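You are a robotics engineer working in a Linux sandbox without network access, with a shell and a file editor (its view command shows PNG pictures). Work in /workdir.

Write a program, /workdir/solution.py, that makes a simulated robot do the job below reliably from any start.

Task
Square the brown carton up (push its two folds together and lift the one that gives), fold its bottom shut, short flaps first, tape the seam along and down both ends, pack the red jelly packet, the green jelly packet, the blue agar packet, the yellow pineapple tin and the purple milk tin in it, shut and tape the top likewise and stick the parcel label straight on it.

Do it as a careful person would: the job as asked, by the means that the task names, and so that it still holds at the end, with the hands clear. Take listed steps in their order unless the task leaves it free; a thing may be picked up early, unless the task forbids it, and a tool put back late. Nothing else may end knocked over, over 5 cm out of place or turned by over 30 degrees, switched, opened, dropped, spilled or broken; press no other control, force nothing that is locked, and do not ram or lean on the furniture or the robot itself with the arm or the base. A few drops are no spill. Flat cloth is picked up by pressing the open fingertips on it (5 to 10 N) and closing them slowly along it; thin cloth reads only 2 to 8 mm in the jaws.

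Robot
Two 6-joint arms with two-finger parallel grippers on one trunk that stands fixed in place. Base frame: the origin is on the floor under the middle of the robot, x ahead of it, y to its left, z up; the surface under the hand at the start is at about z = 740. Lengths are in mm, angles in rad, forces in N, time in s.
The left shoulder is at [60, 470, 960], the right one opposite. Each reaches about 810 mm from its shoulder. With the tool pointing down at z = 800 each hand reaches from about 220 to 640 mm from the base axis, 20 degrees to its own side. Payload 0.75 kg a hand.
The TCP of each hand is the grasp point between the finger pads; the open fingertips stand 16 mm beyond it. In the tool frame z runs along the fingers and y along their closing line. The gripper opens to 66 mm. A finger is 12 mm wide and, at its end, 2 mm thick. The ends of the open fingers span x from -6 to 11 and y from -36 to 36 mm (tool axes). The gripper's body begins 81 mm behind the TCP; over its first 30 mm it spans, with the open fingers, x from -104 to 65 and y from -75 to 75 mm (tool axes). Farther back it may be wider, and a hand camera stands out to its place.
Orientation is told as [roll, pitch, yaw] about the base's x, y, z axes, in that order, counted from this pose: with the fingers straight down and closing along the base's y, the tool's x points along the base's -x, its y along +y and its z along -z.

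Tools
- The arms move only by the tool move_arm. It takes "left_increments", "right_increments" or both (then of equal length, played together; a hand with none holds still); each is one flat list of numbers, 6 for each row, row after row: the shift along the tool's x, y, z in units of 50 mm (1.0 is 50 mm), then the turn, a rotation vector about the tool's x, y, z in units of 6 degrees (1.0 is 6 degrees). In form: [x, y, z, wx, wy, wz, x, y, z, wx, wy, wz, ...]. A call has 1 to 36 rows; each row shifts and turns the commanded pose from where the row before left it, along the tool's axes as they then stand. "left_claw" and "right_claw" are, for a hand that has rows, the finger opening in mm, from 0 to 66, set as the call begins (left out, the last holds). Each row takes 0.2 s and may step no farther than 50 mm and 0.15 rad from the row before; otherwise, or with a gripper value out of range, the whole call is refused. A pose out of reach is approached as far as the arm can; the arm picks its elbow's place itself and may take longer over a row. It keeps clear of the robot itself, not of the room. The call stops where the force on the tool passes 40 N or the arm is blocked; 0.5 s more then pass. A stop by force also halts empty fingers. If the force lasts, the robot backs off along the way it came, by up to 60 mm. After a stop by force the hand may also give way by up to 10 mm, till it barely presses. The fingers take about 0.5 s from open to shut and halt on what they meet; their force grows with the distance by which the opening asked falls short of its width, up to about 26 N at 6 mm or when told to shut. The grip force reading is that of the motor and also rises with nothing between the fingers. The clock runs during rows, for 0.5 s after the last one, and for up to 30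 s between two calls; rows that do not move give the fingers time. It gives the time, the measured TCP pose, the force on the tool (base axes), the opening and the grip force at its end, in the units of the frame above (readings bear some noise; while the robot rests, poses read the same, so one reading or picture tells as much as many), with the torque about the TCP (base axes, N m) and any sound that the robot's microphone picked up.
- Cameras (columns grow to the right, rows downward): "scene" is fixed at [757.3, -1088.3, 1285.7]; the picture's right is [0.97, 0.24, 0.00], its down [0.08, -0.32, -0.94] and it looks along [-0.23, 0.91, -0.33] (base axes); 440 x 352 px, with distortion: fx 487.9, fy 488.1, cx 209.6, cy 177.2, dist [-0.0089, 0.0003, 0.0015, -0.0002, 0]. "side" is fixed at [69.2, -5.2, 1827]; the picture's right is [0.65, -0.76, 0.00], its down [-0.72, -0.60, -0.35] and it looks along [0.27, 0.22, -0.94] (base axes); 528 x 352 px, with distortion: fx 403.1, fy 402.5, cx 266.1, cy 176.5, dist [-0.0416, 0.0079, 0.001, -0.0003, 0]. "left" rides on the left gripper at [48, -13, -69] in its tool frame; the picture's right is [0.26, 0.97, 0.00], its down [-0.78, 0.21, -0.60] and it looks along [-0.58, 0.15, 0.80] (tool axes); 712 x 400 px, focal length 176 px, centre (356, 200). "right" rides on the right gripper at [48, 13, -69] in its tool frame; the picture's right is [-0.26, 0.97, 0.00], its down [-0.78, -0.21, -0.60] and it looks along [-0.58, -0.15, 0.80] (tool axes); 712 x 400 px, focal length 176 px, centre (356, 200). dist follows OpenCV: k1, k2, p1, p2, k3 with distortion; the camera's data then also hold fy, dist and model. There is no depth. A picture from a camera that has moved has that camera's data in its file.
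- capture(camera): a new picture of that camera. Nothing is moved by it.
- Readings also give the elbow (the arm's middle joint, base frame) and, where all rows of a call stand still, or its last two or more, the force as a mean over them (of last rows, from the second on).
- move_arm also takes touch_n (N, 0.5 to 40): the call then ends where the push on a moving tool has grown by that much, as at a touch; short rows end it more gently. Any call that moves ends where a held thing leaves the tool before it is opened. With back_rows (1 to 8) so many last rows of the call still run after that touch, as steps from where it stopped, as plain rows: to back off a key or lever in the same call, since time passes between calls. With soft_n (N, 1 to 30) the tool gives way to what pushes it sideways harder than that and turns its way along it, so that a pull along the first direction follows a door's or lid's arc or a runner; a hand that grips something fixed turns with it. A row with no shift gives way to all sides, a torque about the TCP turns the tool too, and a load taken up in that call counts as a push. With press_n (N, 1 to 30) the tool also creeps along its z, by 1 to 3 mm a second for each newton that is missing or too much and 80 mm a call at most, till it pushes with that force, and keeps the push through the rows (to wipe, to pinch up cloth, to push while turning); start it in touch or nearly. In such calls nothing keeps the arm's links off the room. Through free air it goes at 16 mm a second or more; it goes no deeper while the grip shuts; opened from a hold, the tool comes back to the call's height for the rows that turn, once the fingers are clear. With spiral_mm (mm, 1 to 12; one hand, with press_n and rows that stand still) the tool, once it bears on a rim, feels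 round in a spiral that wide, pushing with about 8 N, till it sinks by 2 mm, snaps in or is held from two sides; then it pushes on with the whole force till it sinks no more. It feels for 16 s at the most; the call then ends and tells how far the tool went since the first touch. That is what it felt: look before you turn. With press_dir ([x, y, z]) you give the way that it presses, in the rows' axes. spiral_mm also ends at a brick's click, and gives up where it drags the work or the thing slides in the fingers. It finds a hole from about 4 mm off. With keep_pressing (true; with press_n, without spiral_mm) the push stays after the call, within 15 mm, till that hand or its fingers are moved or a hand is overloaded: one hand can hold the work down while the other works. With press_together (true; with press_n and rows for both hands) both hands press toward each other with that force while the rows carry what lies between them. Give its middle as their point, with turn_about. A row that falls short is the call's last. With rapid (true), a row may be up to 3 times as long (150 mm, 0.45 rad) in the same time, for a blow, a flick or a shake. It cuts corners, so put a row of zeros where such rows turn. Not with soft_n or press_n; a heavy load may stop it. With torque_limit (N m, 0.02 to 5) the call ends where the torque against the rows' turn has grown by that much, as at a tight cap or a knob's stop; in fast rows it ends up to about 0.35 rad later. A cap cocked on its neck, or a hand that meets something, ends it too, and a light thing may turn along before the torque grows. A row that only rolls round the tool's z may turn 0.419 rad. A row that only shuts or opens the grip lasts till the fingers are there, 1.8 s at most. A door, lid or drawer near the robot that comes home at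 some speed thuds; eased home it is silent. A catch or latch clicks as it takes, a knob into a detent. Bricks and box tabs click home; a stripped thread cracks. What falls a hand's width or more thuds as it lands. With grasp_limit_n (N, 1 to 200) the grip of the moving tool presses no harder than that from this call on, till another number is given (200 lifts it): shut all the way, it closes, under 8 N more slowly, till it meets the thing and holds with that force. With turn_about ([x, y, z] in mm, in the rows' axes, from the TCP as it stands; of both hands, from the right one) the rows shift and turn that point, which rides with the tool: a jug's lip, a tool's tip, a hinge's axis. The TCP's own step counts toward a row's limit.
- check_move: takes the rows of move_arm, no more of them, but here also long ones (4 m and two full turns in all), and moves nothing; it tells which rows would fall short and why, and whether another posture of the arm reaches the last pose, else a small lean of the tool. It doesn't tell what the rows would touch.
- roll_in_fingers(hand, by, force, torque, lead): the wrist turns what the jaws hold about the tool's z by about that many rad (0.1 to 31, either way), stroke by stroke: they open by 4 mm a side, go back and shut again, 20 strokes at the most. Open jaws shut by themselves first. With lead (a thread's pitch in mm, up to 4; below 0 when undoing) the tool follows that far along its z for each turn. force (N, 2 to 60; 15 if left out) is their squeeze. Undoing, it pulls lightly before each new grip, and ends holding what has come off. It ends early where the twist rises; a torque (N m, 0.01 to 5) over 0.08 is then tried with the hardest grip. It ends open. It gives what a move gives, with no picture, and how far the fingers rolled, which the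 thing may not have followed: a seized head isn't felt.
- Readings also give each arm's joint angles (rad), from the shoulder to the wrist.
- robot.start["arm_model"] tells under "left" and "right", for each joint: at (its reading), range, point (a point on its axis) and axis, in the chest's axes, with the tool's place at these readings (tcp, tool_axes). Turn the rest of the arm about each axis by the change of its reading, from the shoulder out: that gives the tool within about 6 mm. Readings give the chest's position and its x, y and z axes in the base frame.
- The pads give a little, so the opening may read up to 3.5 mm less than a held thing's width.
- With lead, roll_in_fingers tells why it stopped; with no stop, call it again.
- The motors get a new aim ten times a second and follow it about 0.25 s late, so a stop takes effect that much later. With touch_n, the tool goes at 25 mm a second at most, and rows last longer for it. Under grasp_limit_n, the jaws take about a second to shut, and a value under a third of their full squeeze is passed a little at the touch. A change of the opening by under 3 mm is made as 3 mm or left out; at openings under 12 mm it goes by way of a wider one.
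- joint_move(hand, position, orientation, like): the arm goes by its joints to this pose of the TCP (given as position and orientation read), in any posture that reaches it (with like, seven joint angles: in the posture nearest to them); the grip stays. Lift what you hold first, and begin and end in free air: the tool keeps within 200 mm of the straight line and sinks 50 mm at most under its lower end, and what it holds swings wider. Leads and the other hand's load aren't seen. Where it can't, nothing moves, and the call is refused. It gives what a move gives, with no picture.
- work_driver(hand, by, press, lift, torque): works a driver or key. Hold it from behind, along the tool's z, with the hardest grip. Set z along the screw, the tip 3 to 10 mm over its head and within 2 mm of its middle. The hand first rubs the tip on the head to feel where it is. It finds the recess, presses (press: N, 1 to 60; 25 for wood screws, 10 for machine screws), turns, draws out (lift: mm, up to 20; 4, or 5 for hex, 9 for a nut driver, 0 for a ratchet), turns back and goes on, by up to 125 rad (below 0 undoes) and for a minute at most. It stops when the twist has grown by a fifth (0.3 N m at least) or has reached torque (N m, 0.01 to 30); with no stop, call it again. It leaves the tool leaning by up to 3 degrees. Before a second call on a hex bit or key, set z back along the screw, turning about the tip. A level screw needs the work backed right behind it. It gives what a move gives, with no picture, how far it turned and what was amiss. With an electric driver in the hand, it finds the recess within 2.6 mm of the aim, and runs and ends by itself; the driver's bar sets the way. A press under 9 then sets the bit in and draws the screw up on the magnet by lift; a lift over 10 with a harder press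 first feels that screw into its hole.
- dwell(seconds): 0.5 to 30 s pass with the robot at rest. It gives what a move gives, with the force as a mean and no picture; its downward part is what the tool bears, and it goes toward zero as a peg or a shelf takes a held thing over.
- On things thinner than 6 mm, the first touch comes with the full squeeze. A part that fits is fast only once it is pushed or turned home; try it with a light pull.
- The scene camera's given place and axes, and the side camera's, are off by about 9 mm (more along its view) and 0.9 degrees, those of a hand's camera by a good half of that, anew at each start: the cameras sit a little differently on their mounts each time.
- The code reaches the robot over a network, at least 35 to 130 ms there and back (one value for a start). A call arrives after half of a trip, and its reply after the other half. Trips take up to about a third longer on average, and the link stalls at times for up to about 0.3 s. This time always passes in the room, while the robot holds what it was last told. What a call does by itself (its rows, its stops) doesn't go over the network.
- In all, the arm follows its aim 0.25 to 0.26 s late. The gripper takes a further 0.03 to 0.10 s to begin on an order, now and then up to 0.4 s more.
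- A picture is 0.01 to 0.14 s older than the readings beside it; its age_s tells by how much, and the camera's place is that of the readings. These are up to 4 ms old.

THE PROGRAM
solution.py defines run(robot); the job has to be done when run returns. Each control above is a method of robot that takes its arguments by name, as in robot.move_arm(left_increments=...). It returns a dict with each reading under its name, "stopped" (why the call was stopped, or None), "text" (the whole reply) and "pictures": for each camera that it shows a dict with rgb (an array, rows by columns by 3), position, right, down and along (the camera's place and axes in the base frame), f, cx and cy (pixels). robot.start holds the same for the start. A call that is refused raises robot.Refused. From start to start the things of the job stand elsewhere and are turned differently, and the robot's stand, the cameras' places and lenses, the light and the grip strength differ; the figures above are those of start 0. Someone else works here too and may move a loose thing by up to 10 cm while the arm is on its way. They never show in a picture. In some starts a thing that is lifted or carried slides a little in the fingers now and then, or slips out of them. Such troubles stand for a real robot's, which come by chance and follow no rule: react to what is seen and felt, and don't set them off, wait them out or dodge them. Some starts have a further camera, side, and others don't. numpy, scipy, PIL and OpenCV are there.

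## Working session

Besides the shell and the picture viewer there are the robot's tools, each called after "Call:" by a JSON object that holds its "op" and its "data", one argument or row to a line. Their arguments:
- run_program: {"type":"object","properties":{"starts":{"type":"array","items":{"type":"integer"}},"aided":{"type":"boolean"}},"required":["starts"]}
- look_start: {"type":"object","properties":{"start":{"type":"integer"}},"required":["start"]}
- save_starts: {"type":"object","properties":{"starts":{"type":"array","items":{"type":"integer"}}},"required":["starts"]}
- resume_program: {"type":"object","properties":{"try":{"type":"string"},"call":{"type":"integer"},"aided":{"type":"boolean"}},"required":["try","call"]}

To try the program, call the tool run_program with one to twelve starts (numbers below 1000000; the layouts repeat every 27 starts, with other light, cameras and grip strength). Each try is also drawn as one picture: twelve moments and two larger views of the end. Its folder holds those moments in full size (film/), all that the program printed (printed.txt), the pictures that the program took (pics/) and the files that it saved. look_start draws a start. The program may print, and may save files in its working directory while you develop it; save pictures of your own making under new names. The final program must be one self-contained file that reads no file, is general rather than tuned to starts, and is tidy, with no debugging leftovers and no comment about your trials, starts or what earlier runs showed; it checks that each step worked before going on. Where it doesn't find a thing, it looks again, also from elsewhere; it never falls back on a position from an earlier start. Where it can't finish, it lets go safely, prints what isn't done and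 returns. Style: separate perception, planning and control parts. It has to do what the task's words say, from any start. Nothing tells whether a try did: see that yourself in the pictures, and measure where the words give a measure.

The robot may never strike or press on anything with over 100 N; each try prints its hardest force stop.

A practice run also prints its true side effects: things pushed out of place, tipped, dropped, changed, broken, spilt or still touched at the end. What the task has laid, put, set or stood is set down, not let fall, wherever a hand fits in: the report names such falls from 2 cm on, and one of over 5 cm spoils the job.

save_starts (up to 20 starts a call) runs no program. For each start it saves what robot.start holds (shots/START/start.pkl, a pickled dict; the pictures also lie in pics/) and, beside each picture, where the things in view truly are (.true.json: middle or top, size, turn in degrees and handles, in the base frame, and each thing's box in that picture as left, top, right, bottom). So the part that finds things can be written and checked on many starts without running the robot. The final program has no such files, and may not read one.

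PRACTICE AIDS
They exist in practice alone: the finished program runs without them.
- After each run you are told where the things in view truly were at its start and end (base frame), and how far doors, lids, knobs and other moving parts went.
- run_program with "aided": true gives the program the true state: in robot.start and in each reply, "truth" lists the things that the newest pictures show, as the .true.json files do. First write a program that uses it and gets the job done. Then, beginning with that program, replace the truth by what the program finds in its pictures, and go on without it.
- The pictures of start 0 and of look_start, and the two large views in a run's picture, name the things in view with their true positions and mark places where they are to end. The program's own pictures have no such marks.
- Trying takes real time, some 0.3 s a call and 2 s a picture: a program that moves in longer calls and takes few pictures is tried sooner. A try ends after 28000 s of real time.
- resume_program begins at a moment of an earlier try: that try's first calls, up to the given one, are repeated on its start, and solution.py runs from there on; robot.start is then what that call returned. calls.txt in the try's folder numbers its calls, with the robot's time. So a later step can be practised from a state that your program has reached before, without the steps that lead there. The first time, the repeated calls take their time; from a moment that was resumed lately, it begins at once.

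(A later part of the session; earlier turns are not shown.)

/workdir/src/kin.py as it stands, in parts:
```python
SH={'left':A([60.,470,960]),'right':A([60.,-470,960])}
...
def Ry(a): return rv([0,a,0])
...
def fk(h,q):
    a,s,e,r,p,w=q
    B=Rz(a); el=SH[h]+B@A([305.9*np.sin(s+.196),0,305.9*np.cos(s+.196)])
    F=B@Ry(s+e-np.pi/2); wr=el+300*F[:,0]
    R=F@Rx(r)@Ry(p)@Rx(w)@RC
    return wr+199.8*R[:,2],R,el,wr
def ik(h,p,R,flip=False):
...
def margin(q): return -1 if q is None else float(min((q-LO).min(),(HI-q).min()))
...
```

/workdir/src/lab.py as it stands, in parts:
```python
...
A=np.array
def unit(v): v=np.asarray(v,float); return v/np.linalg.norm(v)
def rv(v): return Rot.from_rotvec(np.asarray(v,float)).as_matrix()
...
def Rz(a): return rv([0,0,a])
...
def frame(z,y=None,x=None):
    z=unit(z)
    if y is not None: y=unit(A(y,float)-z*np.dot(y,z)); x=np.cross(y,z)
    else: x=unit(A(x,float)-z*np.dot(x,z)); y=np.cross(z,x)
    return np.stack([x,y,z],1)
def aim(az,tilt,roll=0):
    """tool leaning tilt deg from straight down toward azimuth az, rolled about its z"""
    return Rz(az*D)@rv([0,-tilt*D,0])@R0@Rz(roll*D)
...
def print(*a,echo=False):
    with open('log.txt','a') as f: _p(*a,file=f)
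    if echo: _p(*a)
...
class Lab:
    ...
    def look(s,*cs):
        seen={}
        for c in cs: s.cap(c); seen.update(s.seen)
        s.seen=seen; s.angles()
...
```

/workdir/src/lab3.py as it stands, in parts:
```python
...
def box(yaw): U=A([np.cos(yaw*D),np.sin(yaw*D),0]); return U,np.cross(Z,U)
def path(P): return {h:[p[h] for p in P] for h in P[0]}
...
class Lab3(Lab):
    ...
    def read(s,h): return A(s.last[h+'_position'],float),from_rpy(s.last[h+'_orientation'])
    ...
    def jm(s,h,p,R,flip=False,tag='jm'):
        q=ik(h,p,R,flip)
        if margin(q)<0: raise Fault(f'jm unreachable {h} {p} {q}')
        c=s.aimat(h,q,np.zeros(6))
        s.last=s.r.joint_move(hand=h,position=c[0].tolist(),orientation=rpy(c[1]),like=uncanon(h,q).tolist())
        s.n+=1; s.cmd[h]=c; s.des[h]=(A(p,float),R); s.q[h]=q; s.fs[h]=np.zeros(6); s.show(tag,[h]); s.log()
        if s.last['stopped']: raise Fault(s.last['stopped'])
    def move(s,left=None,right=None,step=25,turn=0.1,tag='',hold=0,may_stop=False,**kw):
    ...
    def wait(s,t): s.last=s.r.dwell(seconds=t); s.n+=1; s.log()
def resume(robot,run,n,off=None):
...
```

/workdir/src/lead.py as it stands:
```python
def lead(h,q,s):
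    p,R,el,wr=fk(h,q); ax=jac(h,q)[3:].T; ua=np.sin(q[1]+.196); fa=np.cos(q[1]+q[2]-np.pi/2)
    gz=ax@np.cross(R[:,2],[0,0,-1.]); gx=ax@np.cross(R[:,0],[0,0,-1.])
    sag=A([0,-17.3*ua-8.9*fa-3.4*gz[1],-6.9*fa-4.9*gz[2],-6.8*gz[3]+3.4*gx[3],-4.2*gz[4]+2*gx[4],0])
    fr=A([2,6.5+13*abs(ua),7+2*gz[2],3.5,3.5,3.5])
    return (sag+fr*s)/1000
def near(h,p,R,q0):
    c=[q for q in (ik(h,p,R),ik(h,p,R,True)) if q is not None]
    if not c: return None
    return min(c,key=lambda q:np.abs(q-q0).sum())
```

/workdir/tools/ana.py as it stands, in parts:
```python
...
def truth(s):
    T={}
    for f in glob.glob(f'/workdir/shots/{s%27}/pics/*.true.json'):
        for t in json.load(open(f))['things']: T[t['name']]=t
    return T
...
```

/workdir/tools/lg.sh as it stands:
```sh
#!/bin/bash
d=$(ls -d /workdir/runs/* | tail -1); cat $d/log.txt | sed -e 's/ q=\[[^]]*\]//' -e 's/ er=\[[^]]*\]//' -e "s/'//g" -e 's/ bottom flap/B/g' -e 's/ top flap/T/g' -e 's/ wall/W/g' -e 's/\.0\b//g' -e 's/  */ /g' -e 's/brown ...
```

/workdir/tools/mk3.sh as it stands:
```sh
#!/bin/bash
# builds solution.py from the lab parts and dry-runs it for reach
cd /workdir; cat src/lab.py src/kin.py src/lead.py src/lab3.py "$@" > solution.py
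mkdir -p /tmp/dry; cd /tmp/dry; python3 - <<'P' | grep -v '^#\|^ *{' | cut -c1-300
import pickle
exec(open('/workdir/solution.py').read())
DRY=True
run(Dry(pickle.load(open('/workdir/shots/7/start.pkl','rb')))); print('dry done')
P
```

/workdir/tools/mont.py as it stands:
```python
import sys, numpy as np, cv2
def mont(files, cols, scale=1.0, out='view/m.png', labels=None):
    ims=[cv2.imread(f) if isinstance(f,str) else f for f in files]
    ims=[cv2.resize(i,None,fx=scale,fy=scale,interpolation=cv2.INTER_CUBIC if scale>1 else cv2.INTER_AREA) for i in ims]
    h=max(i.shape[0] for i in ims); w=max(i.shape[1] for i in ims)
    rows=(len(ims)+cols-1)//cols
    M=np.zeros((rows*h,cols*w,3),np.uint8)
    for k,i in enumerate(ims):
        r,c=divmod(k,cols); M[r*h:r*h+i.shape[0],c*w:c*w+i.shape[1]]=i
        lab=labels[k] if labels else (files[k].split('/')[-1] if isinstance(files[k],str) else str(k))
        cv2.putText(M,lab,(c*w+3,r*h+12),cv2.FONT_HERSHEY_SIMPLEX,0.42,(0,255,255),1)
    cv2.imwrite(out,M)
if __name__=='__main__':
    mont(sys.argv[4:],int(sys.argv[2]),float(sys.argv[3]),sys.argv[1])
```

```bash
cd /workdir; tools/lg.sh | cut -c1-260; python3 - <<'E'
import cv2,glob,sys
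sys.path.insert(0,'tools')
from mont import mont
fs=sorted(glob.glob('runs/055_start7/pics/*left.png'))[-2:]+sorted(glob.glob('runs/055_start7/pics/*right.png'))[-2:]
mont([cv2.imread(f) for f in fs],2,.9,'view/a.png',[f.split('/')[-1] for f in fs])
E
```

```text
#158 l p=[348 110 867] e=[ 0. -0.5 -0.3] F=[-15 17 4] g=60/0 
#158 r p=[496 -98 871] e=[ 3. -3.9 1. ] F=[17 -8 -4] g=60/0 
 {backB: 90.4, frontB: 90.5, leftB: 93.3, rightB: 92.2, rightW: 89} [(C, [362, -41, 861], -52, 90)]
#162 l p=[350 109 882] e=[ 1.7 -1.2 0.9] F=[-8 12 -6] g=60/0 
#162 r p=[496 -99 885] e=[ 3.1 -4.3 0.2] F=[ 10 -11 -6] g=60/0 
 {backB: 90.4, frontB: 90.5, leftB: 93.1, rightB: 92.1, rightW: 89} [(C, [363, -42, 861], -52, 90)]
#164 l p=[352 111 896] e=[ 4.2 0.6 -0.7] F=[ -6 8 -10] g=61/2 
#164 r p=[494 -94 904] e=[1. 0.1 4.7] F=[11 -8 -2] g=60/0 
 {backB: 90.4, frontB: 90.5, leftB: 92.9, rightB: 91.9, rightW: 89} [(C, [353, -38, 874], -56, 90)]
#166 l p=[361 115 922] e=[12.4 5.1 1. ] F=[-4 11 -7] g=61/2 
#166 r p=[486 -91 921] e=[-6.5 3.8 -3.3] F=[ 5 -10 -5] g=60/1 
 {backB: 90.4, frontB: 90.5, leftB: 92.7, rightB: 91.8, rightW: 89} [(C, [343, -15, 863], -71, 90)]
#168 l p=[381 129 923] e=[15. 7.9 2.4] F=[-8 14 2] g=61/2 
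#168 r p=[461 -95 921] e=[-13.8 10.4 -2.7] F=[11 -7 -3] g=60/2 
 {backB: 90.4, frontB: 90.5, leftB: 92.5, rightB: 91.6, rightW: 89} [(C, [336, 7, 864], -84, 90)]
#170 l p=[400 133 922] e=[8. 2.7 2.2] F=[-5 12 2] g=61/2 
#170 r p=[ 434 -104 920] e=[-15. 11.4 -2.3] F=[ 8 -7 -4] g=60/2 
 {backB: 90.4, frontB: 90.4, leftB: 92.3, rightB: 91.5, rightW: 89} [(C, [333, 23, 865], -95, 90)]
#172 l p=[422 132 919] e=[ 2.1 -1.9 1.1] F=[-4 11 2] g=61/1 
#172 r p=[ 407 -107 919] e=[-14.5 12.8 -1. ] F=[ 4 -6 -5] g=60/2 
 {backB: 90.3, frontB: 90.4, leftB: 92.1, rightB: 91.4, rightW: 89} [(C, [334, 38, 862], -108, 89)]
 {backB: 90.3, frontB: 90.4, leftB: 92, rightB: 91.3, rightW: 89} [(C, [334, 38, 863], -108, 89)]
```

View /workdir/view/a.png

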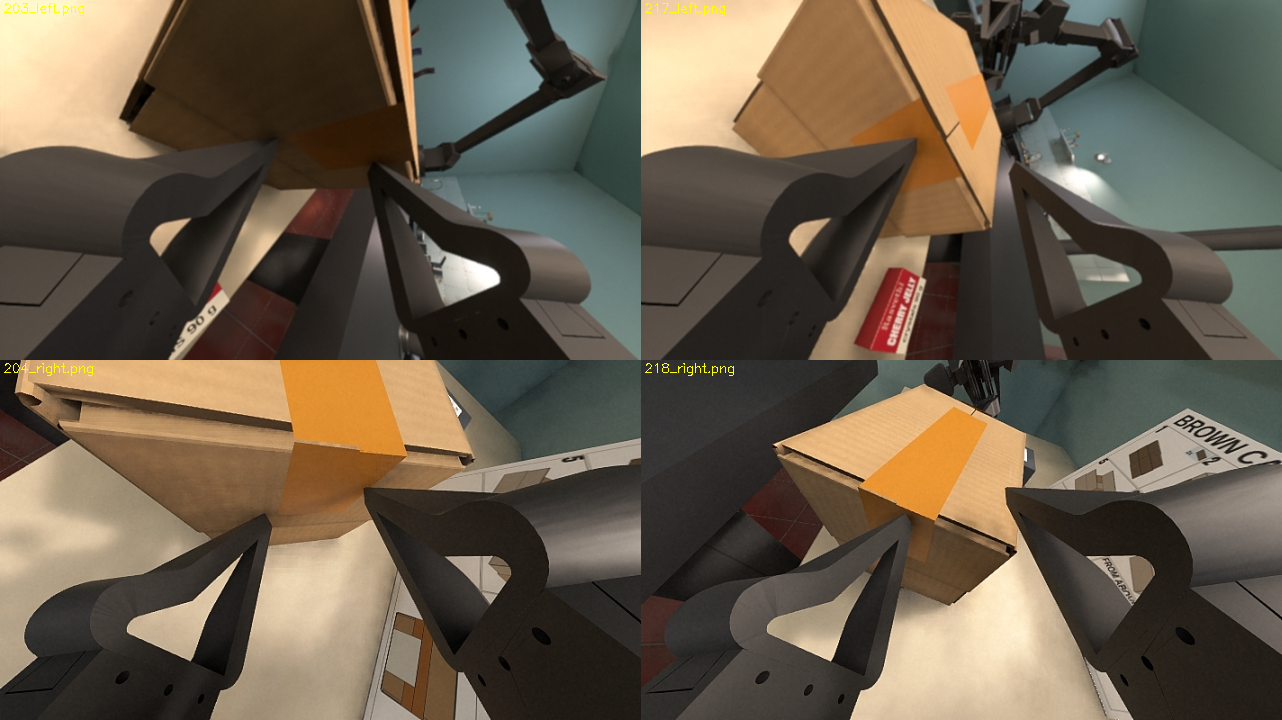

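```bash
cd /workdir; cat > exp/h3.py <<'E'
DRY=False
def job(robot):
    L=resume(robot,54,154)
    def hands(cx,cy,z,yaw,roll,sw,out=0,f=0,g=44):
        o={}; U,V=box(yaw); d=unit(108.75*U-78.5*V); B=rv(roll*D*d)
        for h,s in (('left',1),('right',-1)):
            b=s*unit(U-V); R=B@frame(b,x=-Z)@Ry(-sw*D)
            o[h]=(A([cx,cy,z])+B@(-s*(108.75*U-78.5*V)+(g/2-out)*b)-R@A([0,0,16]),R,s*f*d)
        return o
    x,y,yaw=420.5,7,-52; F=10
    for h in SH: L.jm(h,*hands(x,y,900,yaw,0,20,60)[h][:2])
    L.move(**path([hands(x,y,861,yaw,0,20,35),hands(x,y,861,yaw,0,20,4)]),left_claw=44,right_claw=44,step=10)
    L.move(**hands(x,y,861,yaw,0,20,1,F),hold=2); L.look('scene','left','right')
    for z in (875,890,915):
        L.move(**hands(x,y,z,yaw,0,20,1,F),step=5); L.look('scene')
    L.wait(3); L.look('scene')
    L.look('left','right')
E
tools/mk3.sh exp/gun.py exp/h3.py
```

```text
dry done
```

Call:
{"op": "resume_program", "data": {
  "try": "054_start7",
  "call": 154,
  "aided": true
}}

```text
start 7: the program crashed; ended at 236 s after 1 calls; force stops 0; side effects: none; picture: runs/056_start7/film.png
truly, at the start (base frame, mm): brown carton middle [440.0, -13.0, 742.0], turned -96.0 degrees; red jelly packet middle [299.0, 198.0, 755.0], turned -99.0 degrees; brown carton inside top [401.0, -9.0, 818.0], turned -96.0 degrees; green jelly packet middle [414.0, 221.0, 755.0], turned -92.0 degrees; blue agar packet middle [407.0, 323.0, 752.0], turned -88.0 degrees; yellow pineapple tin middle [320.0, 332.0, 758.0], turned -97.0 degrees; purple milk tin middle [369.0, -496.0, 757.0], turned -90.0 degrees; parcel label middle [583.0, 287.0, 815.0], turned -105.0 degrees; brown carton back bottom flap middle [341.0, -153.0, 751.0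], turned to 0.0 degrees (shut 90.0, open 0.0); brown carton front bottom flap middle [357.0, -4.0, 742.0], turned to 0.0 degrees (shut 90.0, open 0.0); brown carton left bottom flap middle [364.0, 26.0, 748.0], turned to 0.0 degrees (shut 90.0, open 0.0); brown carton back wall middle [425.0, -162.0, 751.0], turned to 178.0 degrees (shut 90.0, open 0.0); brown carton right bottom flap middle [342.0, -183.0, 744.0], turned to -0.0 degrees (shut 90.0, open 0.0); brown carton left wall middle [444.0, 17.0, 748.0], turned to 2.0 degrees (shut 90.0, open 0.0); brown carton right wall middle [421.0, -192.0, 744.0], turned to 2.0 degrees (shut 90.0, open 0.0); brown carton back top flap middle [508.0, -171.0, 751.0], turned to 0.0 degrees (shut 90.0, open 0.0)
truly, at the end (base frame, mm): brown carton middle [360.0, -40.0, 861.0], turned -52.0 degrees; red jelly packet middle [299.0, 198.0, 755.0], turned -99.0 degrees; brown carton inside top [421.0, 8.0, 901.0], turned -52.0 degrees; blue agar packet middle [407.0, 323.0, 752.0], turned -88.0 degrees; yellow pineapple tin middle [320.0, 332.0, 758.0], turned -97.0 degrees; purple milk tin middle [369.0, -496.0, 757.0], turned -90.0 degrees; parcel label middle [583.0, 287.0, 815.0], turned -105.0 degrees; red tape gun middle [464.0, -347.0, 767.0], turned -169.0 degrees; brown carton left wall middle [356.0, 91.0, 861.0], turned to 89.0 degrees (shut 90.0, open 0.0); brown carton left bottom flap middle [379.0, 61.0, 901.0], turned to 93.5 degrees (shut 90.0, open 0.0); brown carton back bottom flap middle [453.0, 29.0, 907.0], turned to 90.4 degrees (shut 90.0, open 0.0); brown carton right wall middle [487.0, -78.0, 861.0], turned to 89.0 degrees (shut 90.0, open 0.0); brown carton left top flap middle [356.0, 91.0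, 782.0], turned to 0.0 degrees (shut 90.0, open 0.0); brown carton back wall middle [483.0, 53.0, 861.0], turned to 91.0 degrees (shut 90.0, open 0.0); brown carton front bottom flap middle [390.0, -16.0, 907.0], turned to 90.5 degrees (shut 90.0, open 0.0); brown carton right top flap middle [487.0, -78.0, 782.0], turned to -0.0 degrees (shut 90.0, open 0.0)
truly, parts that move: brown carton back bottom flap turns from 90 (shut) to 0 (open) degrees: 0 at the start, 0 to 90.4 on the way, 90.4 at the end; brown carton front bottom flap turns from 90 (shut) to 0 (open) degrees: 0 at the start, 0 to 90.5 on the way, 90.5 at the end; brown carton left bottom flap turns from 90 (shut) to 0 (open) degrees: 0 at the start, 0 to 93.5 on the way, 93.5 at the end; brown carton back wall turns from 90 (shut) to 0 (open) degrees: 178 at the start, 91 to 178 on the way, 91 at the end; brown carton right bottom flap turns from 90 (shut) to 0 (open) degrees: -0 at the start, -0 to 92.5 on the way, 92.5 at the end; brown carton left wall turns from 90 (shut) to 0 (open) degrees: 2 at the start, 2 to 89 on the way, 89 at the end; brown carton right wall turns from 90 (shut) to 0 (open) degrees: 2 at the start, 2 to 89 on the way, 89 at the end; brown carton back top flap turns from 90 (shut) to 0 (open) degrees: 0 at the start, 0 to 0.2 on the way, 0.2 at the end
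Traceback (most recent call last):
  File "solution.py", line 244, in run
    try: job(robot)
         ~~~^^^^^^^
  File "solution.py", line 277, in job
    for h in SH: L.jm(h,*hands(x,y,900,yaw,0,20,60)[h][:2])
                 ~~~~^^^^^^^^^^^^^^^^^^^^^^^^^^^^^^^^^^^^^^
  File "solution.py", line 179, in jm
    s.last=s.r.joint_move(hand=h,position=c[0].tolist(),orientation=rpy(c[1]),like=uncanon(h,q).tolist())
           ~~~~~~~~~~~~~~^^^^^^^^^^^^^^^^^^^^^^^^^^^^^^^^^^^^^^^^^^^^^^^^^^^^^^^^^^^^^^^^^^^^^^^^^^^^^^^^
Refused: it found no way there; nothing moved
```

```bash
cd /workdir; tools/lg.sh | cut -c1-260; cat > tools/lr.py <<'E'
import cv2,glob,sys
sys.path.insert(0,'/workdir/tools')
from mont import mont
d=sorted(glob.glob('/workdir/runs/*'))[-1]; n=int(sys.argv[1]) if len(sys.argv)>1 else 2
fs=sorted(glob.glob(d+'/pics/*left.png'))[-n:]+sorted(glob.glob(d+'/pics/*right.png'))[-n:]
mont([cv2.imread(f) for f in fs],max(n,2),float(sys.argv[2]) if len(sys.argv)>2 else .7,'/workdir/view/a.png',[f.split('/')[-1] for f in fs])
E
python3 tools/lr.py
```

```text
cat: /workdir/runs/056_start7/log.txt: No such file or directory
Traceback (most recent call last):
  File "/workdir/tools/lr.py", line 6, in <module>
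    mont([cv2.imread(f) for f in fs],max(n,2),float(sys.argv[2]) if len(sys.argv)>2 else .7,'/workdir/view/a.png',[f.split('/')[-1] for f in fs])
    ~~~~^^^^^^^^^^^^^^^^^^^^^^^^^^^^^^^^^^^^^^^^^^^^^^^^^^^^^^^^^^^^^^^^^^^^^^^^^^^^^^^^^^^^^^^^^^^^^^^^^^^^^^^^^^^^^^^^^^^^^^^^^^^^^^^^^^^^^^^^^
  File "/workdir/tools/mont.py", line 5, in mont
    h=max(i.shape[0] for i in ims); w=max(i.shape[1] for i in ims)
ValueError: max() iterable argument is empty
```

View /workdir/view/a.png

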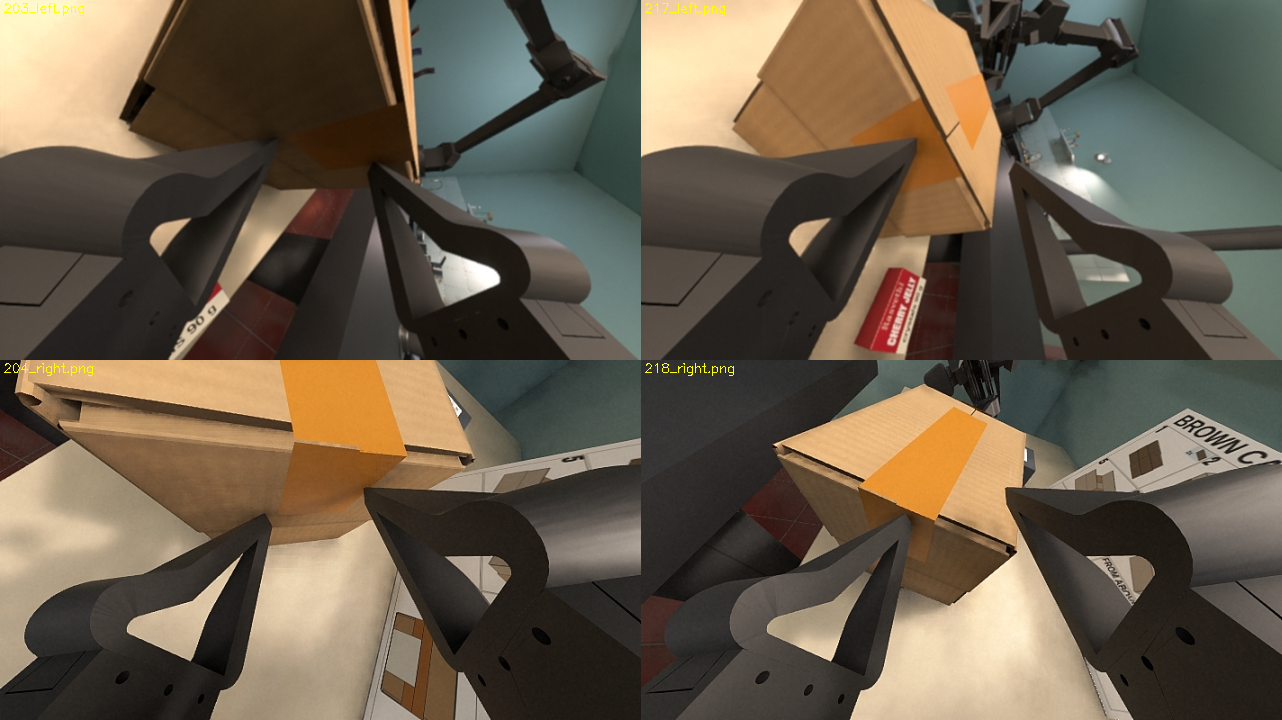

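```bash
cd /workdir; sed -i 's/    for h in SH: L.jm(h,\*hands(x,y,900,yaw,0,20,60)\[h\]\[:2\])/    L.move(**hands(x,y,930,yaw,0,30,70))/' exp/h3.py; tools/mk3.sh exp/gun.py exp/h3.py
```

```text
dry done
```

Call:
{"op": "resume_program", "data": {
  "try": "054_start7",
  "call": 154,
  "aided": true
}}

```text
start 7: the program ran to its end; ended at 244 s after 2 calls; force stops 0; side effects: pc gun is still touched; pc gun does not stay where it was left; picture: runs/057_start7/film.png
truly, at the start (base frame, mm): brown carton middle [440.0, -13.0, 742.0], turned -96.0 degrees; red jelly packet middle [299.0, 198.0, 755.0], turned -99.0 degrees; brown carton inside top [401.0, -9.0, 818.0], turned -96.0 degrees; green jelly packet middle [414.0, 221.0, 755.0], turned -92.0 degrees; blue agar packet middle [407.0, 323.0, 752.0], turned -88.0 degrees; yellow pineapple tin middle [320.0, 332.0, 758.0], turned -97.0 degrees; purple milk tin middle [369.0, -496.0, 757.0], turned -90.0 degrees; parcel label middle [583.0, 287.0, 815.0], turned -105.0 degrees; brown carton back bottom flap middle [341.0, -153.0, 751.0], turned to 0.0 degrees (shut 90.0, open 0.0); brown carton front bottom flap middle [357.0, -4.0, 742.0], turned to 0.0 degrees (shut 90.0, open 0.0); brown carton left bottom flap middle [364.0, 26.0, 748.0], turned to 0.0 degrees (shut 90.0, open 0.0); brown carton back wall middle [425.0, -162.0, 751.0], turned to 178.0 degrees (shut 90.0, open 0.0); brown carton right bottom flap middle [342.0, -183.0, 744.0], turned to -0.0 degrees (shut 90.0, open 0.0); brown carton left wall middle [444.0, 17.0, 748.0], turned to 2.0 degrees (shut 90.0, open 0.0); brown carton right wall middle [421.0, -192.0, 744.0], turned to 2.0 degrees (shut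 90.0, open 0.0); brown carton back top flap middle [508.0, -171.0, 751.0], turned to 0.0 degrees (shut 90.0, open 0.0)
truly, at the end (base frame, mm): brown carton middle [360.0, -40.0, 861.0], turned -52.0 degrees; red jelly packet middle [299.0, 198.0, 755.0], turned -99.0 degrees; brown carton inside top [421.0, 8.0, 901.0], turned -52.0 degrees; green jelly packet middle [414.0, 221.0, 755.0], turned -92.0 degrees; blue agar packet middle [407.0, 323.0, 752.0], turned -88.0 degrees; yellow pineapple tin middle [320.0, 332.0, 758.0], turned -97.0 degrees; purple milk tin middle [369.0, -496.0, 757.0], turned -90.0 degrees; parcel label middle [583.0, 287.0, 815.0], turned -105.0 degrees; brown carton left wall middle [356.0, 91.0, 861.0], turned to 89.0 degrees (shut 90.0, open 0.0); brown carton right wall middle [487.0, -78.0, 861.0], turned to 89.0 degrees (shut 90.0, open 0.0); brown carton left bottom flap middle [379.0, 61.0, 901.0], turned to 93.5 degrees (shut 90.0, open 0.0); brown carton right bottom flap middle [464.0, -47.0, 902.0], turned to 92.5 degrees (shut 90.0, open 0.0); brown carton back wall middle [483.0, 53.0, 861.0], turned to 91.0 degrees (shut 90.0, open 0.0); brown carton left top flap middle [356.0, 91.0, 782.0], turned to 0.0 degrees (shut 90.0, open 0.0); brown carton front bottom flap middle [390.0, -16.0, 907.0], turned to 90.5 degrees (shut 90.0, open 0.0); brown carton back bottom flap middle [453.0, 29.0, 907.0], turned to 90.4 degrees (shut 90.0, open 0.0)
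truly, parts that move: brown carton back bottom flap turns from 90 (shut) to 0 (open) degrees: 0 at the start, 0 to 90.4 on the way, 90.4 at the end; brown carton front bottom flap turns from 90 (shut) to 0 (open) degrees: 0 at the start, 0 to 90.5 on the way, 90.5 at the end; brown carton left bottom flap turns from 90 (shut) to 0 (open) degrees: 0 at the start, 0 to 93.5 on the way, 93.5 at the end; brown carton back wall turns from 90 (shut) to 0 (open) degrees: 178 at the start, 91 to 178 on the way, 91 at the end; brown carton right bottom flap turns from 90 (shut) to 0 (open) degrees: -0 at the start, -0 to 92.5 on the way, 92.5 at the end; brown carton left wall turns from 90 (shut) to 0 (open) degrees: 2 at the start, 2 to 89 on the way, 89 at the end; brown carton right wall turns from 90 (shut) to 0 (open) degrees: 2 at the start, 2 to 89 on the way, 89 at the end; brown carton back top flap turns from 90 (shut) to 0 (open) degrees: 0 at the start, 0 to 0 on the way, 0 at the end
FAULT stopped in row 7 (right hand): the arm was blocked (forearm on something outside); the commanded pose is now the measured one
```

```bash
cd /workdir; tools/lg.sh | cut -c1-260; python3 tools/lr.py
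```

```text
#155 l p=[423 202 919] e=[-0.4 -0.6 -2.7] F=[-6 1 5] g=66/0 
#155 r p=[ 417 -188 923] e=[-1.3 -0. 1. ] F=[-3 -1 4] g=55/0 
#156 l p=[419 180 875] e=[ 3.8 42.2 19.5] F=[ 0 -1 -2] g=44/0 stopped in row 7 (right hand): the arm was blocked (forearm on something outside); the com
#156 r p=[ 426 -169 903] e=[ 0.1 -44.4 47.6] F=[ 5 2 -2] g=44/0 stopped in row 7 (right hand): the arm was blocked (forearm on something outside); the com
FAULT stopped in row 7 (right hand): the arm was blocked (forearm on something outside); the commanded pose is now the measured oneTraceback (most recent call last):
  File "/workdir/tools/lr.py", line 6, in <module>
    mont([cv2.imread(f) for f in fs],max(n,2),float(sys.argv[2]) if len(sys.argv)>2 else .7,'/workdir/view/a.png',[f.split('/')[-1] for f in fs])
    ~~~~^^^^^^^^^^^^^^^^^^^^^^^^^^^^^^^^^^^^^^^^^^^^^^^^^^^^^^^^^^^^^^^^^^^^^^^^^^^^^^^^^^^^^^^^^^^^^^^^^^^^^^^^^^^^^^^^^^^^^^^^^^^^^^^^^^^^^^^^^
  File "/workdir/tools/mont.py", line 5, in mont
    h=max(i.shape[0] for i in ims); w=max(i.shape[1] for i in ims)
ValueError: max() iterable argument is empty
```

```bash
cd /workdir; ls runs/057_start7/film | tail -4; cat runs/057_start7/log.txt | grep -o 'q=.*\]'; python3 - <<'E'
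import cv2,glob
f=sorted(glob.glob('runs/057_start7/film/*'))[-1]; im=cv2.imread(f); print(f,im.shape)
im=cv2.imread('runs/057_start7/film.png'); print(im.shape); h=im.shape[0]
cv2.imwrite('view/a.png',im[int(h*.55):])
E
```

```text
08_236s.png
09_244s.png
10_244s.png
11_244s.png
q=[-0.25, 0.92, 1.81, -1.91, 1.99, 2.69]
q=[0.32, 0.86, 1.98, 2.13, 1.96, -2.86]
q=[-0.28, 1.0, 1.76, -1.87, 1.9, 2.73]
q=[0.34, 0.9, 1.91, 2.12, 1.86, -2.9]
runs/057_start7/film/11_244s.png (400, 640, 3)
(1000, 1280, 3)
```

View /workdir/view/a.png

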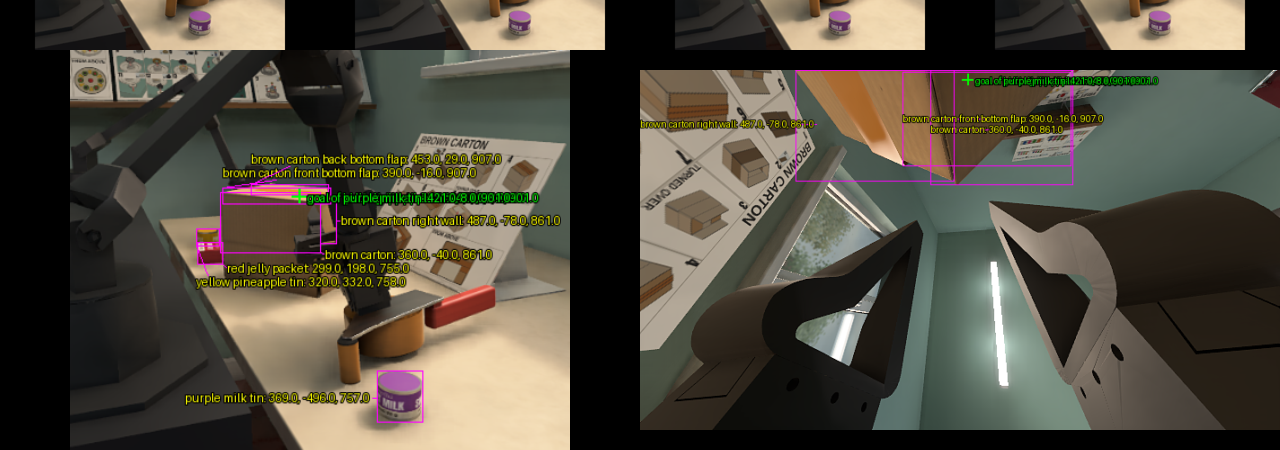

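```bash
cd /workdir; sed -i 's/@Ry(-sw\*D)/@Ry(sw*D)/' exp/h3.py; tools/mk3.sh exp/gun.py exp/h3.py
```

```text
dry done
```

Call:
{"op": "resume_program", "data": {
  "try": "054_start7",
  "call": 154,
  "aided": true
}}

```text
start 7: the program ran to its end; ended at 254 s after 16 calls; force stops 0; side effects: pc carton is still touched; pc carton right is still touched; pc carton back is still touched; pc carton left is still touched; picture: runs/058_start7/film.png
truly, at the start (base frame, mm): brown carton middle [440.0, -13.0, 742.0], turned -96.0 degrees; red jelly packet middle [299.0, 198.0, 755.0], turned -99.0 degrees; brown carton inside top [401.0, -9.0, 818.0], turned -96.0 degrees; green jelly packet middle [414.0, 221.0, 755.0], turned -92.0 degrees; blue agar packet middle [407.0, 323.0, 752.0], turned -88.0 degrees; yellow pineapple tin middle [320.0, 332.0, 758.0], turned -97.0 degrees; purple milk tin middle [369.0, -496.0, 757.0], turned -90.0 degrees; parcel label middle [583.0, 287.0, 815.0], turned -105.0 degrees; brown carton back bottom flap middle [341.0, -153.0, 751.0], turned to 0.0 degrees (shut 90.0, open 0.0); brown carton front bottom flap middle [357.0, -4.0, 742.0], turned to 0.0 degrees (shut 90.0, open 0.0); brown carton left bottom flap middle [364.0, 26.0, 748.0], turned to 0.0 degrees (shut 90.0, open 0.0); brown carton back wall middle [425.0, -162.0, 751.0], turned to 178.0 degrees (shut 90.0, open 0.0); brown carton right bottom flap middle [342.0, -183.0, 744.0], turned to -0.0 degrees (shut 90.0, open 0.0); brown carton left wall middle [444.0, 17.0, 748.0], turned to 2.0 degrees (shut 90.0, open 0.0); brown carton right wall middle [421.0, -192.0, 744.0], turned to 2.0 degrees (shut 90.0, open 0.0);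 brown carton back top flap middle [508.0, -171.0, 751.0], turned to 0.0 degrees (shut 90.0, open 0.0)
truly, at the end (base frame, mm): brown carton middle [359.0, -43.0, 915.0], turned -51.0 degrees; red jelly packet middle [299.0, 198.0, 755.0], turned -99.0 degrees; brown carton inside top [418.0, 6.0, 954.0], turned -51.0 degrees; green jelly packet middle [414.0, 221.0, 755.0], turned -92.0 degrees; blue agar packet middle [407.0, 323.0, 752.0], turned -88.0 degrees; yellow pineapple tin middle [320.0, 332.0, 758.0], turned -97.0 degrees; purple milk tin middle [369.0, -496.0, 757.0], turned -90.0 degrees; parcel label middle [583.0, 287.0, 815.0], turned -105.0 degrees; brown carton left wall middle [352.0, 87.0, 913.0], turned to 88.9 degrees (shut 90.0, open 0.0); brown carton right wall middle [487.0, -78.0, 917.0], turned to 88.9 degrees (shut 90.0, open 0.0); brown carton left bottom flap middle [375.0, 58.0, 954.0], turned to 92.2 degrees (shut 90.0, open 0.0); brown carton right bottom flap middle [463.0, -48.0, 957.0], turned to 91.4 degrees (shut 90.0, open 0.0); brown carton back wall middle [479.0, 52.0, 915.0], turned to 91.1 degrees (shut 90.0, open 0.0); brown carton back bottom flap middle [450.0, 29.0, 960.0], turned to 90.3 degrees (shut 90.0, open 0.0); brown carton left top flap middle [352.0, 86.0, 833.0], turned to 0.0 degrees (shut 90.0, open 0.0); brown carton front bottom flap middle [388.0, -18.0, 960.0], turned to 90.4 degrees (shut 90.0, open 0.0)
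truly, parts that move: brown carton back bottom flap turns from 90 (shut) to 0 (open) degrees: 0 at the start, 0 to 90.4 on the way, 90.3 at the end; brown carton front bottom flap turns from 90 (shut) to 0 (open) degrees: 0 at the start, 0 to 90.5 on the way, 90.4 at the end; brown carton left bottom flap turns from 90 (shut) to 0 (open) degrees: 0 at the start, 0 to 93.5 on the way, 92.2 at the end; brown carton back wall turns from 90 (shut) to 0 (open) degrees: 178 at the start, 91 to 178 on the way, 91.1 at the end; brown carton right bottom flap turns from 90 (shut) to 0 (open) degrees: -0 at the start, -0 to 92.5 on the way, 91.4 at the end; brown carton left wall turns from 90 (shut) to 0 (open) degrees: 2 at the start, 2 to 89 on the way, 88.9 at the end; brown carton right wall turns from 90 (shut) to 0 (open) degrees: 2 at the start, 2 to 89 on the way, 88.9 at the end; brown carton back top flap turns from 90 (shut) to 0 (open) degrees: 0 at the start, 0 to 0 on the way, 0 at the end
```

```bash
cd /workdir; tools/lg.sh | cut -c1-260; python3 tools/lr.py
```

```text
#155 l p=[422 201 937] e=[-1.4 -1.1 -0.6] F=[-8 1 1] g=66/0 
#155 r p=[ 417 -190 939] e=[-1.5 -1.7 0.8] F=[1 0 2] g=55/0 
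#156 l p=[415 137 866] e=[-0.4 -1. -0.8] F=[-7 2 4] g=44/0 
#156 r p=[ 426 -125 870] e=[-0.1 -0.6 3. ] F=[-5 -3 3] g=44/0 
#157 l p=[413 132 866] e=[-1.5 -2.9 -0.1] F=[-7 12 4] g=44/4 
#157 r p=[ 427 -121 869] e=[ 1. -0.3 2.8] F=[ -5 -12 5] g=44/2 
 {frontB: 90.5, leftB: 93.3, rightB: 92.2, rightW: 89} [(C, [359, -43, 861], -51, 90)]
#161 l p=[414 132 881] e=[-0.5 -3. 0.8] F=[ 6 7 -7] g=45/5 
#161 r p=[ 429 -122 885] e=[ 2.6 -0.8 4.9] F=[ 6 -7 -6] g=45/2 
 {frontB: 90.5, leftB: 93.1, rightB: 92, rightW: 89} [(C, [361, -43, 877], -51, 90)]
#163 l p=[414 131 897] e=[-0.4 -3.9 1.4] F=[ 6 6 -6] g=45/5 
#163 r p=[ 429 -122 902] e=[ 2.4 -0.7 6.2] F=[ 8 -6 -5] g=45/3 
 {frontB: 90.5, leftB: 92.9, rightB: 91.9, rightW: 89} [(C, [361, -43, 892], -51, 90)]
#165 l p=[413 132 920] e=[-2.1 -3.4 -0.9] F=[ 0 9 -7] g=44/4 
#165 r p=[ 426 -122 924] e=[ 0.1 -0.5 3.7] F=[ 2 -10 -6] g=45/2 
 {frontB: 90.5, leftB: 92.7, rightB: 91.7, rightW: 89} [(C, [359, -43, 916], -51, 90)]
 {backB: 90.4, frontB: 90.4, leftB: 92.2, rightB: 91.4, rightW: 88.9} [(C, [359, -43, 915], -51, 90)]
 {backB: 90.3, frontB: 90.4, leftB: 92.2, rightB: 91.4, rightW: 88.9} [(C, [359, -43, 915], -51, 90)]
```

```bash
cd /workdir; cat > /tmp/fl.py <<'E'
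exec(open('/workdir/src/lab.py').read()); exec(open('/workdir/src/kin.py').read())
Z=A([0,0,1.])
def box(yaw): U=A([np.cos(yaw*D),np.sin(yaw*D),0]); return U,np.cross(Z,U)
def hand(h,cam,cx,cy,z,yaw,roll,sw,out=0,g=44):
    s=1 if h=='left' else -1
    U,V=box(yaw); d=unit(108.75*U-78.5*V); B=rv(roll*D*d)
    b=s*unit(U-V); R=B@frame(b,x=-Z)@Ry(sw*D)@Rz(cam*np.pi)
    return A([cx,cy,z])+B@(-s*(108.75*U-78.5*V)+(g/2-out)*b)-R@A([0,0,16]),R
def near(h,p,R,q0):
    c=[q for q in (ik(h,p,R),ik(h,p,R,True)) if q is not None]
    if not c: return None
    w=lambda q:q0+(q-q0+np.pi)%(2*np.pi)-np.pi
    return min([w(q) for q in c],key=lambda q:np.abs(q-q0).sum())
for ye in (-46,-35,-25,-15):
 for h in SH:
  for dr in (180,-180):
   for cam in (0,1):
        sw=20;se=-32
        P=[(405,5,861,-46,0,sw,40),(405,5,861,-46,0,sw,0),(410,5,935,-50,0,sw,0),(410,5,935,-50,dr/2,0,0),(410,5,935,-50,dr,-sw,0),(400,0,880,ye,dr,se,0),(400,0,790,ye,dr,se,0),(400,0,790,ye,dr,se,40)]
        for fl in (False,True):
            q=ik(h,*hand(h,cam,*P[0]),fl); Q=[q]
            if q is None: continue
            for a,b in zip(P,P[1:]):
                for k in np.linspace(0,1,9)[1:]:
                    q=near(h,*hand(h,cam,*(A(a)*(1-k)+A(b)*k)),q)
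                    if q is None: break
                    Q.append(q)
                if q is None: break
            if q is None: continue
            Q=A(Q); m=min(margin(q) for q in Q); w=max(np.linalg.norm(fk(h,q)[3]-SH[h]) for q in Q)
            if m>.0: print(ye,h,dr,'cam',cam,fl,'step %.2f m %.2f q5 %.2f w %d'%(np.abs(np.diff(Q,axis=0)).max(),m,np.abs(Q[:,4]).min(),w),np.round(Q[0],1).tolist(),np.round(Q[-1],1).tolist())
E
python3 /tmp/fl.py
```

```text
-46 left 180 cam 0 True step 0.26 m 0.22 q5 0.60 w 389 [-0.3, 0.5, 2.1, 1.5, -1.1, -0.6] [-0.5, 0.5, 2.3, 1.0, -0.8, 2.8]
-46 left 180 cam 1 False step 0.26 m 0.22 q5 0.60 w 389 [-0.3, 0.5, 2.1, -1.7, 1.1, -0.6] [-0.5, 0.5, 2.3, -2.2, 0.8, 2.8]
-46 left -180 cam 0 False step 0.35 m 0.48 q5 0.60 w 403 [-0.3, 0.5, 2.1, -1.7, 1.1, 2.6] [-0.5, 0.5, 2.3, -2.2, 0.8, -0.3]
-46 left -180 cam 1 True step 0.35 m 0.31 q5 0.60 w 403 [-0.3, 0.5, 2.1, 1.5, -1.1, 2.6] [-0.5, 0.5, 2.3, 1.0, -0.8, -0.3]
-46 right 180 cam 0 True step 0.33 m 0.27 q5 0.96 w 453 [0.3, 0.6, 2.0, -1.5, -1.1, 0.6] [0.3, 0.8, 1.7, -1.9, -1.1, -2.4]
-46 right 180 cam 1 False step 0.33 m 0.45 q5 0.96 w 453 [0.3, 0.6, 2.0, 1.6, 1.1, 0.6] [0.3, 0.8, 1.7, 1.2, 1.1, -2.4]
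-46 right -180 cam 0 False step 0.25 m 0.45 q5 0.96 w 450 [0.3, 0.6, 2.0, 1.6, 1.1, -2.5] [0.3, 0.8, 1.7, 1.2, 1.1, 0.8]
-46 right -180 cam 1 True step 0.25 m 0.45 q5 0.96 w 450 [0.3, 0.6, 2.0, -1.5, -1.1, -2.5] [0.3, 0.8, 1.7, -1.9, -1.1, 0.8]
-35 left 180 cam 0 True step 0.26 m 0.03 q5 0.46 w 389 [-0.3, 0.5, 2.1, 1.5, -1.1, -0.6] [-0.7, 0.5, 2.4, 0.5, -0.8, 3.0]
-35 left 180 cam 1 False step 0.26 m 0.03 q5 0.46 w 389 [-0.3, 0.5, 2.1, -1.7, 1.1, -0.6] [-0.7, 0.5, 2.4, -2.7, 0.8, 3.0]
-35 left -180 cam 0 False step 0.35 m 0.35 q5 0.46 w 403 [-0.3, 0.5, 2.1, -1.7, 1.1, 2.6] [-0.7, 0.5, 2.4, -2.7, 0.8, -0.1]
-35 left -180 cam 1 True step 0.35 m 0.31 q5 0.46 w 403 [-0.3, 0.5, 2.1, 1.5, -1.1, 2.6] [-0.7, 0.5, 2.4, 0.5, -0.8, -0.1]
-35 right 180 cam 0 True step 0.33 m 0.27 q5 0.96 w 510 [0.3, 0.6, 2.0, -1.5, -1.1, 0.6] [0.3, 0.9, 1.3, -2.1, -1.3, -2.2]
-35 right 180 cam 1 False step 0.33 m 0.30 q5 0.96 w 510 [0.3, 0.6, 2.0, 1.6, 1.1, 0.6] [0.3, 0.9, 1.3, 1.0, 1.3, -2.2]
-35 right -180 cam 0 False step 0.25 m 0.30 q5 0.96 w 510 [0.3, 0.6, 2.0, 1.6, 1.1, -2.5] [0.3, 0.9, 1.3, 1.0, 1.3, 0.9]
-35 right -180 cam 1 True step 0.25 m 0.30 q5 0.96 w 510 [0.3, 0.6, 2.0, -1.5, -1.1, -2.5] [0.3, 0.9, 1.3, -2.1, -1.3, 0.9]
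-25 left -180 cam 1 True step 0.35 m 0.31 q5 0.42 w 403 [-0.3, 0.5, 2.1, 1.5, -1.1, 2.6] [-0.9, 0.5, 2.5, -0.0, -0.8, 0.0]
-25 right 180 cam 0 True step 0.33 m 0.10 q5 0.96 w 567 [0.3, 0.6, 2.0, -1.5, -1.1, 0.6] [0.4, 1.1, 0.9, -2.2, -1.6, -2.1]
-25 right 180 cam 1 False step 0.33 m 0.10 q5 0.96 w 567 [0.3, 0.6, 2.0, 1.6, 1.1, 0.6] [0.4, 1.1, 0.9, 0.9, 1.6, -2.1]
-25 right -180 cam 0 False step 0.25 m 0.10 q5 0.96 w 567 [0.3, 0.6, 2.0, 1.6, 1.1, -2.5] [0.4, 1.1, 0.9, 0.9, 1.6, 1.0]
-25 right -180 cam 1 True step 0.25 m 0.10 q5 0.96 w 567 [0.3, 0.6, 2.0, -1.5, -1.1, -2.5] [0.4, 1.1, 0.9, -2.2, -1.6, 1.0]
-15 left -180 cam 1 True step 0.35 m 0.31 q5 0.46 w 403 [-0.3, 0.5, 2.1, 1.5, -1.1, 2.6] [-1.1, 0.5, 2.4, -0.5, -0.8, 0.1]
```

```bash
cd /workdir; cat > exp/h4.py <<'E'
DRY=False
def job(robot):
    L=resume(robot,58,167)
    def hands(cx,cy,z,yaw,roll,sw,out=0,f=0,g=44):
        o={}; U,V=box(yaw); d=unit(108.75*U-78.5*V); B=rv(roll*D*d)
        for h,s in (('left',1),('right',-1)):
            b=s*unit(U-V); R=B@frame(b,x=-Z)@Ry(sw*D)
            o[h]=(A([cx,cy,z])+B@(-s*(108.75*U-78.5*V)+(g/2-out)*b)-R@A([0,0,16]),R,s*f*d)
        return o
    def where(yaw0):
        L.look('scene')
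        if DRY: return A([405,0,0.]),yaw0,*box(yaw0)
        t=L.truth['brown carton']; w=[L.truth[f'brown carton {n} wall']['centre'] for n in('left','right')]
        C=A([*np.mean(w,0)[:2],0]); d=A(w[1])-w[0]; yaw=np.arctan2(d[1],d[0])/D; yaw=yaw0+(yaw-yaw0+90)%180-90; print(C,yaw); return C,yaw,*box(yaw)
    F=10
    L.move(**path([hands(415,5,935,-52,0,20,1,F)]+[hands(415,5,935,-52,-r,20-r/4.5,1,F) for r in range(15,91,15)])); L.look('scene')
    L.move(**path([hands(415,5,935,-52,-r,20-r/4.5,1,F) for r in range(105,181,15)])); L.look('scene')
    L.move(**path([hands(402,0,880,-38,-180,-32,1,F),hands(402,0,805,-38,-180,-32,1,F)]),step=15); L.look('scene')
    L.move(**hands(402,0,785,-38,-180,-32,1,F),step=5)
    L.move(**path([hands(402,0,785,-38,-180,-32,2,0),hands(402,0,795,-38,-180,-32,45,0)]),step=7)
    C,yaw,U,V=where(-110)
    def pin(C,yaw,z,tilt=25,u=107):
        U,V=box(yaw); R=aim(yaw+90,tilt)
        return {h:(C-s*u*U+z*Z,R) for h,s in (('left',1),('right',-1))}
    L.move(**hands(402,0,960,-38,-180,-45,60,0))
    L.move(**pin(C,yaw,970))
    L.move(**pin(C,yaw,885),left_claw=40,right_claw=40,step=15)
    L.move(**pin(C,yaw,885),left_claw=0,right_claw=0,hold=6,grasp_limit_n=12)
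    C2=A([405,3,0.])
    L.move(**path([pin(C,yaw,895)]+[pin(C+(C2-C)*k,yaw+(-46-yaw)*k,895) for k in (.25,.5,.75,1)]+[pin(C2,-46,883)]),step=12)
    L.move(**pin(C2,-46,885),left_claw=30,right_claw=30,hold=4)
    L.move(**pin(C2,-46,940)); C,yaw,U,V=where(-46)
    def ft(u,z,F=(0,0),tilt=22):
        R=aim(yaw+90,tilt)
        return {h:(C-s*u*U+z*Z-R@A([0,0,16]),R,-s*F[0]*U+F[1]*Z) for h,s in (('left',1),('right',-1))}
    L.move(**path([ft(85,925),ft(85,885)]),left_claw=4,right_claw=4)
    for ph in (0,30,60,90,110):
        r=55; t=6; c,s=np.cos(ph*D),np.sin(ph*D)
        L.move(**ft(107+r*s-t*c,828+r*c+t*s,(2*c,-2*s)),step=8)
    L.look('scene'); L.wait(3); L.move(**path([ft(150,890),ft(120,960)])); C,yaw,U,V=where(-46)
    def tip(u,v,z,az,tilt,F=(0,0)): R=aim(az,tilt); return (C+u*U+v*V+z*Z-R@A([0,0,16]),R,F[0]*V+F[1]*Z)
    lt=lambda u,v,z,F=(0,0):tip(u,v,z,-60,35,F)
    rt=lambda u,v,z,F=(0,0):tip(u,v,z,70,35,F)
    L.move(left=[lt(-40,55,950),lt(0,55,887)],right=[rt(40,-50,950),rt(0,-50,887)]); L.look('scene')
    for ph in (0,30,60,90,110):
        r=55; t=6; c,s=np.cos(ph*D),np.sin(ph*D); v=76.5+r*s-t*c; z=831+r*c+t*s
        L.move(left=lt(0,v,z,(3*c,-3*s)),right=rt(0,-v,z,(-3*c,-3*s)),step=8)
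    L.look('scene'); L.wait(3)
    L.move(left=[lt(0,125,890),lt(-60,140,980)],right=[rt(0,-125,890),rt(60,-160,980)]); where(-46); L.wait(10); L.look('scene','left')
E
tools/mk3.sh exp/gun.py exp/h4.py
```

```text
dry done
```

Call:
{"op": "resume_program", "data": {
  "try": "058_start7",
  "call": 167,
  "aided": true
}}

```text
start 7: the program ran to its end; ended at 258 s after 1 calls; force stops 0; side effects: pc carton is still touched; pc carton right is still touched; pc carton back is still touched; pc carton left is still touched; pc carton does not stay where it was left; picture: runs/059_start7/film.png
truly, at the start (base frame, mm): brown carton middle [440.0, -13.0, 742.0], turned -96.0 degrees; red jelly packet middle [299.0, 198.0, 755.0], turned -99.0 degrees; brown carton inside top [401.0, -9.0, 818.0], turned -96.0 degrees; green jelly packet middle [414.0, 221.0, 755.0], turned -92.0 degrees; blue agar packet middle [407.0, 323.0, 752.0], turned -88.0 degrees; yellow pineapple tin middle [320.0, 332.0, 758.0], turned -97.0 degrees; purple milk tin middle [369.0, -496.0, 757.0], turned -90.0 degrees; parcel label middle [583.0, 287.0, 815.0], turned -105.0 degrees; brown carton back bottom flap middle [341.0, -153.0, 751.0], turned to 0.0 degrees (shut 90.0, open 0.0); brown carton front bottom flap middle [357.0, -4.0, 742.0], turned to 0.0 degrees (shut 90.0, open 0.0); brown carton left bottom flap middle [364.0, 26.0, 748.0], turned to 0.0 degrees (shut 90.0, open 0.0); brown carton back wall middle [425.0, -162.0, 751.0], turned to 178.0 degrees (shut 90.0, open 0.0); brown carton right bottom flap middle [342.0, -183.0, 744.0], turned to -0.0 degrees (shut 90.0, open 0.0); brown carton left wall middle [444.0, 17.0, 748.0],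 turned to 2.0 degrees (shut 90.0, open 0.0); brown carton right wall middle [421.0, -192.0, 744.0], turned to 2.0 degrees (shut 90.0, open 0.0); brown carton back top flap middle [508.0, -171.0, 751.0], turned to 0.0 degrees (shut 90.0, open 0.0)
truly, at the end (base frame, mm): brown carton middle [392.0, -43.0, 992.0], turned -77.0 degrees; red jelly packet middle [299.0, 198.0, 755.0], turned -99.0 degrees; brown carton inside top [446.0, 4.0, 944.0], turned -77.0 degrees; green jelly packet middle [414.0, 221.0, 755.0], turned -92.0 degrees; blue agar packet middle [407.0, 323.0, 752.0], turned -88.0 degrees; yellow pineapple tin middle [320.0, 332.0, 758.0], turned -97.0 degrees; purple milk tin middle [369.0, -496.0, 757.0], turned -90.0 degrees; parcel label middle [583.0, 287.0, 815.0], turned -105.0 degrees; brown carton left wall middle [388.0, 88.0, 992.0], turned to 88.8 degrees (shut 90.0, open 0.0); brown carton right wall middle [429.0, -84.0, 871.0], turned to 88.8 degrees (shut 90.0, open 0.0); brown carton right bottom flap middle [461.0, -52.0, 904.0], turned to 91.0 degrees (shut 90.0, open 0.0); brown carton left bottom flap middle [434.0, 58.0, 982.0], turned to 91.5 degrees (shut 90.0, open 0.0); brown carton back wall middle [425.0, 46.0, 871.0], turned to 91.2 degrees (shut 90.0, open 0.0); brown carton left top flap middle [311.0, 86.0, 969.0], turned to 0.0 degrees (shut 90.0, open 0.0); brown carton right top flap middle [352.0, -87.0, 849.0], turned to -0.0 degrees (shut 90.0, open 0.0); brown carton front bottom flap middle [443.0, -19.0, 975.0], turned to 90.4 degrees (shut 90.0, open 0.0)
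truly, parts that move: brown carton back bottom flap turns from 90 (shut) to 0 (open) degrees: 0 at the start, 0 to 90.4 on the way, 90.4 at the end; brown carton front bottom flap turns from 90 (shut) to 0 (open) degrees: 0 at the start, 0 to 90.5 on the way, 90.4 at the end; brown carton left bottom flap turns from 90 (shut) to 0 (open) degrees: 0 at the start, 0 to 93.5 on the way, 91.5 at the end; brown carton back wall turns from 90 (shut) to 0 (open) degrees: 178 at the start, 91 to 178 on the way, 91.2 at the end; brown carton right bottom flap turns from 90 (shut) to 0 (open) degrees: -0 at the start, -0 to 92.5 on the way, 91 at the end; brown carton left wall turns from 90 (shut) to 0 (open) degrees: 2 at the start, 2 to 89 on the way, 88.8 at the end; brown carton right wall turns from 90 (shut) to 0 (open) degrees: 2 at the start, 2 to 89 on the way, 88.8 at the end; brown carton back top flap turns from 90 (shut) to 0 (open) degrees: 0 at the start, 0 to 0 on the way, 0 at the end
FAULT stopped in row 16 (right hand): the held thing left the tool; the commanded pose is now the measured one
```

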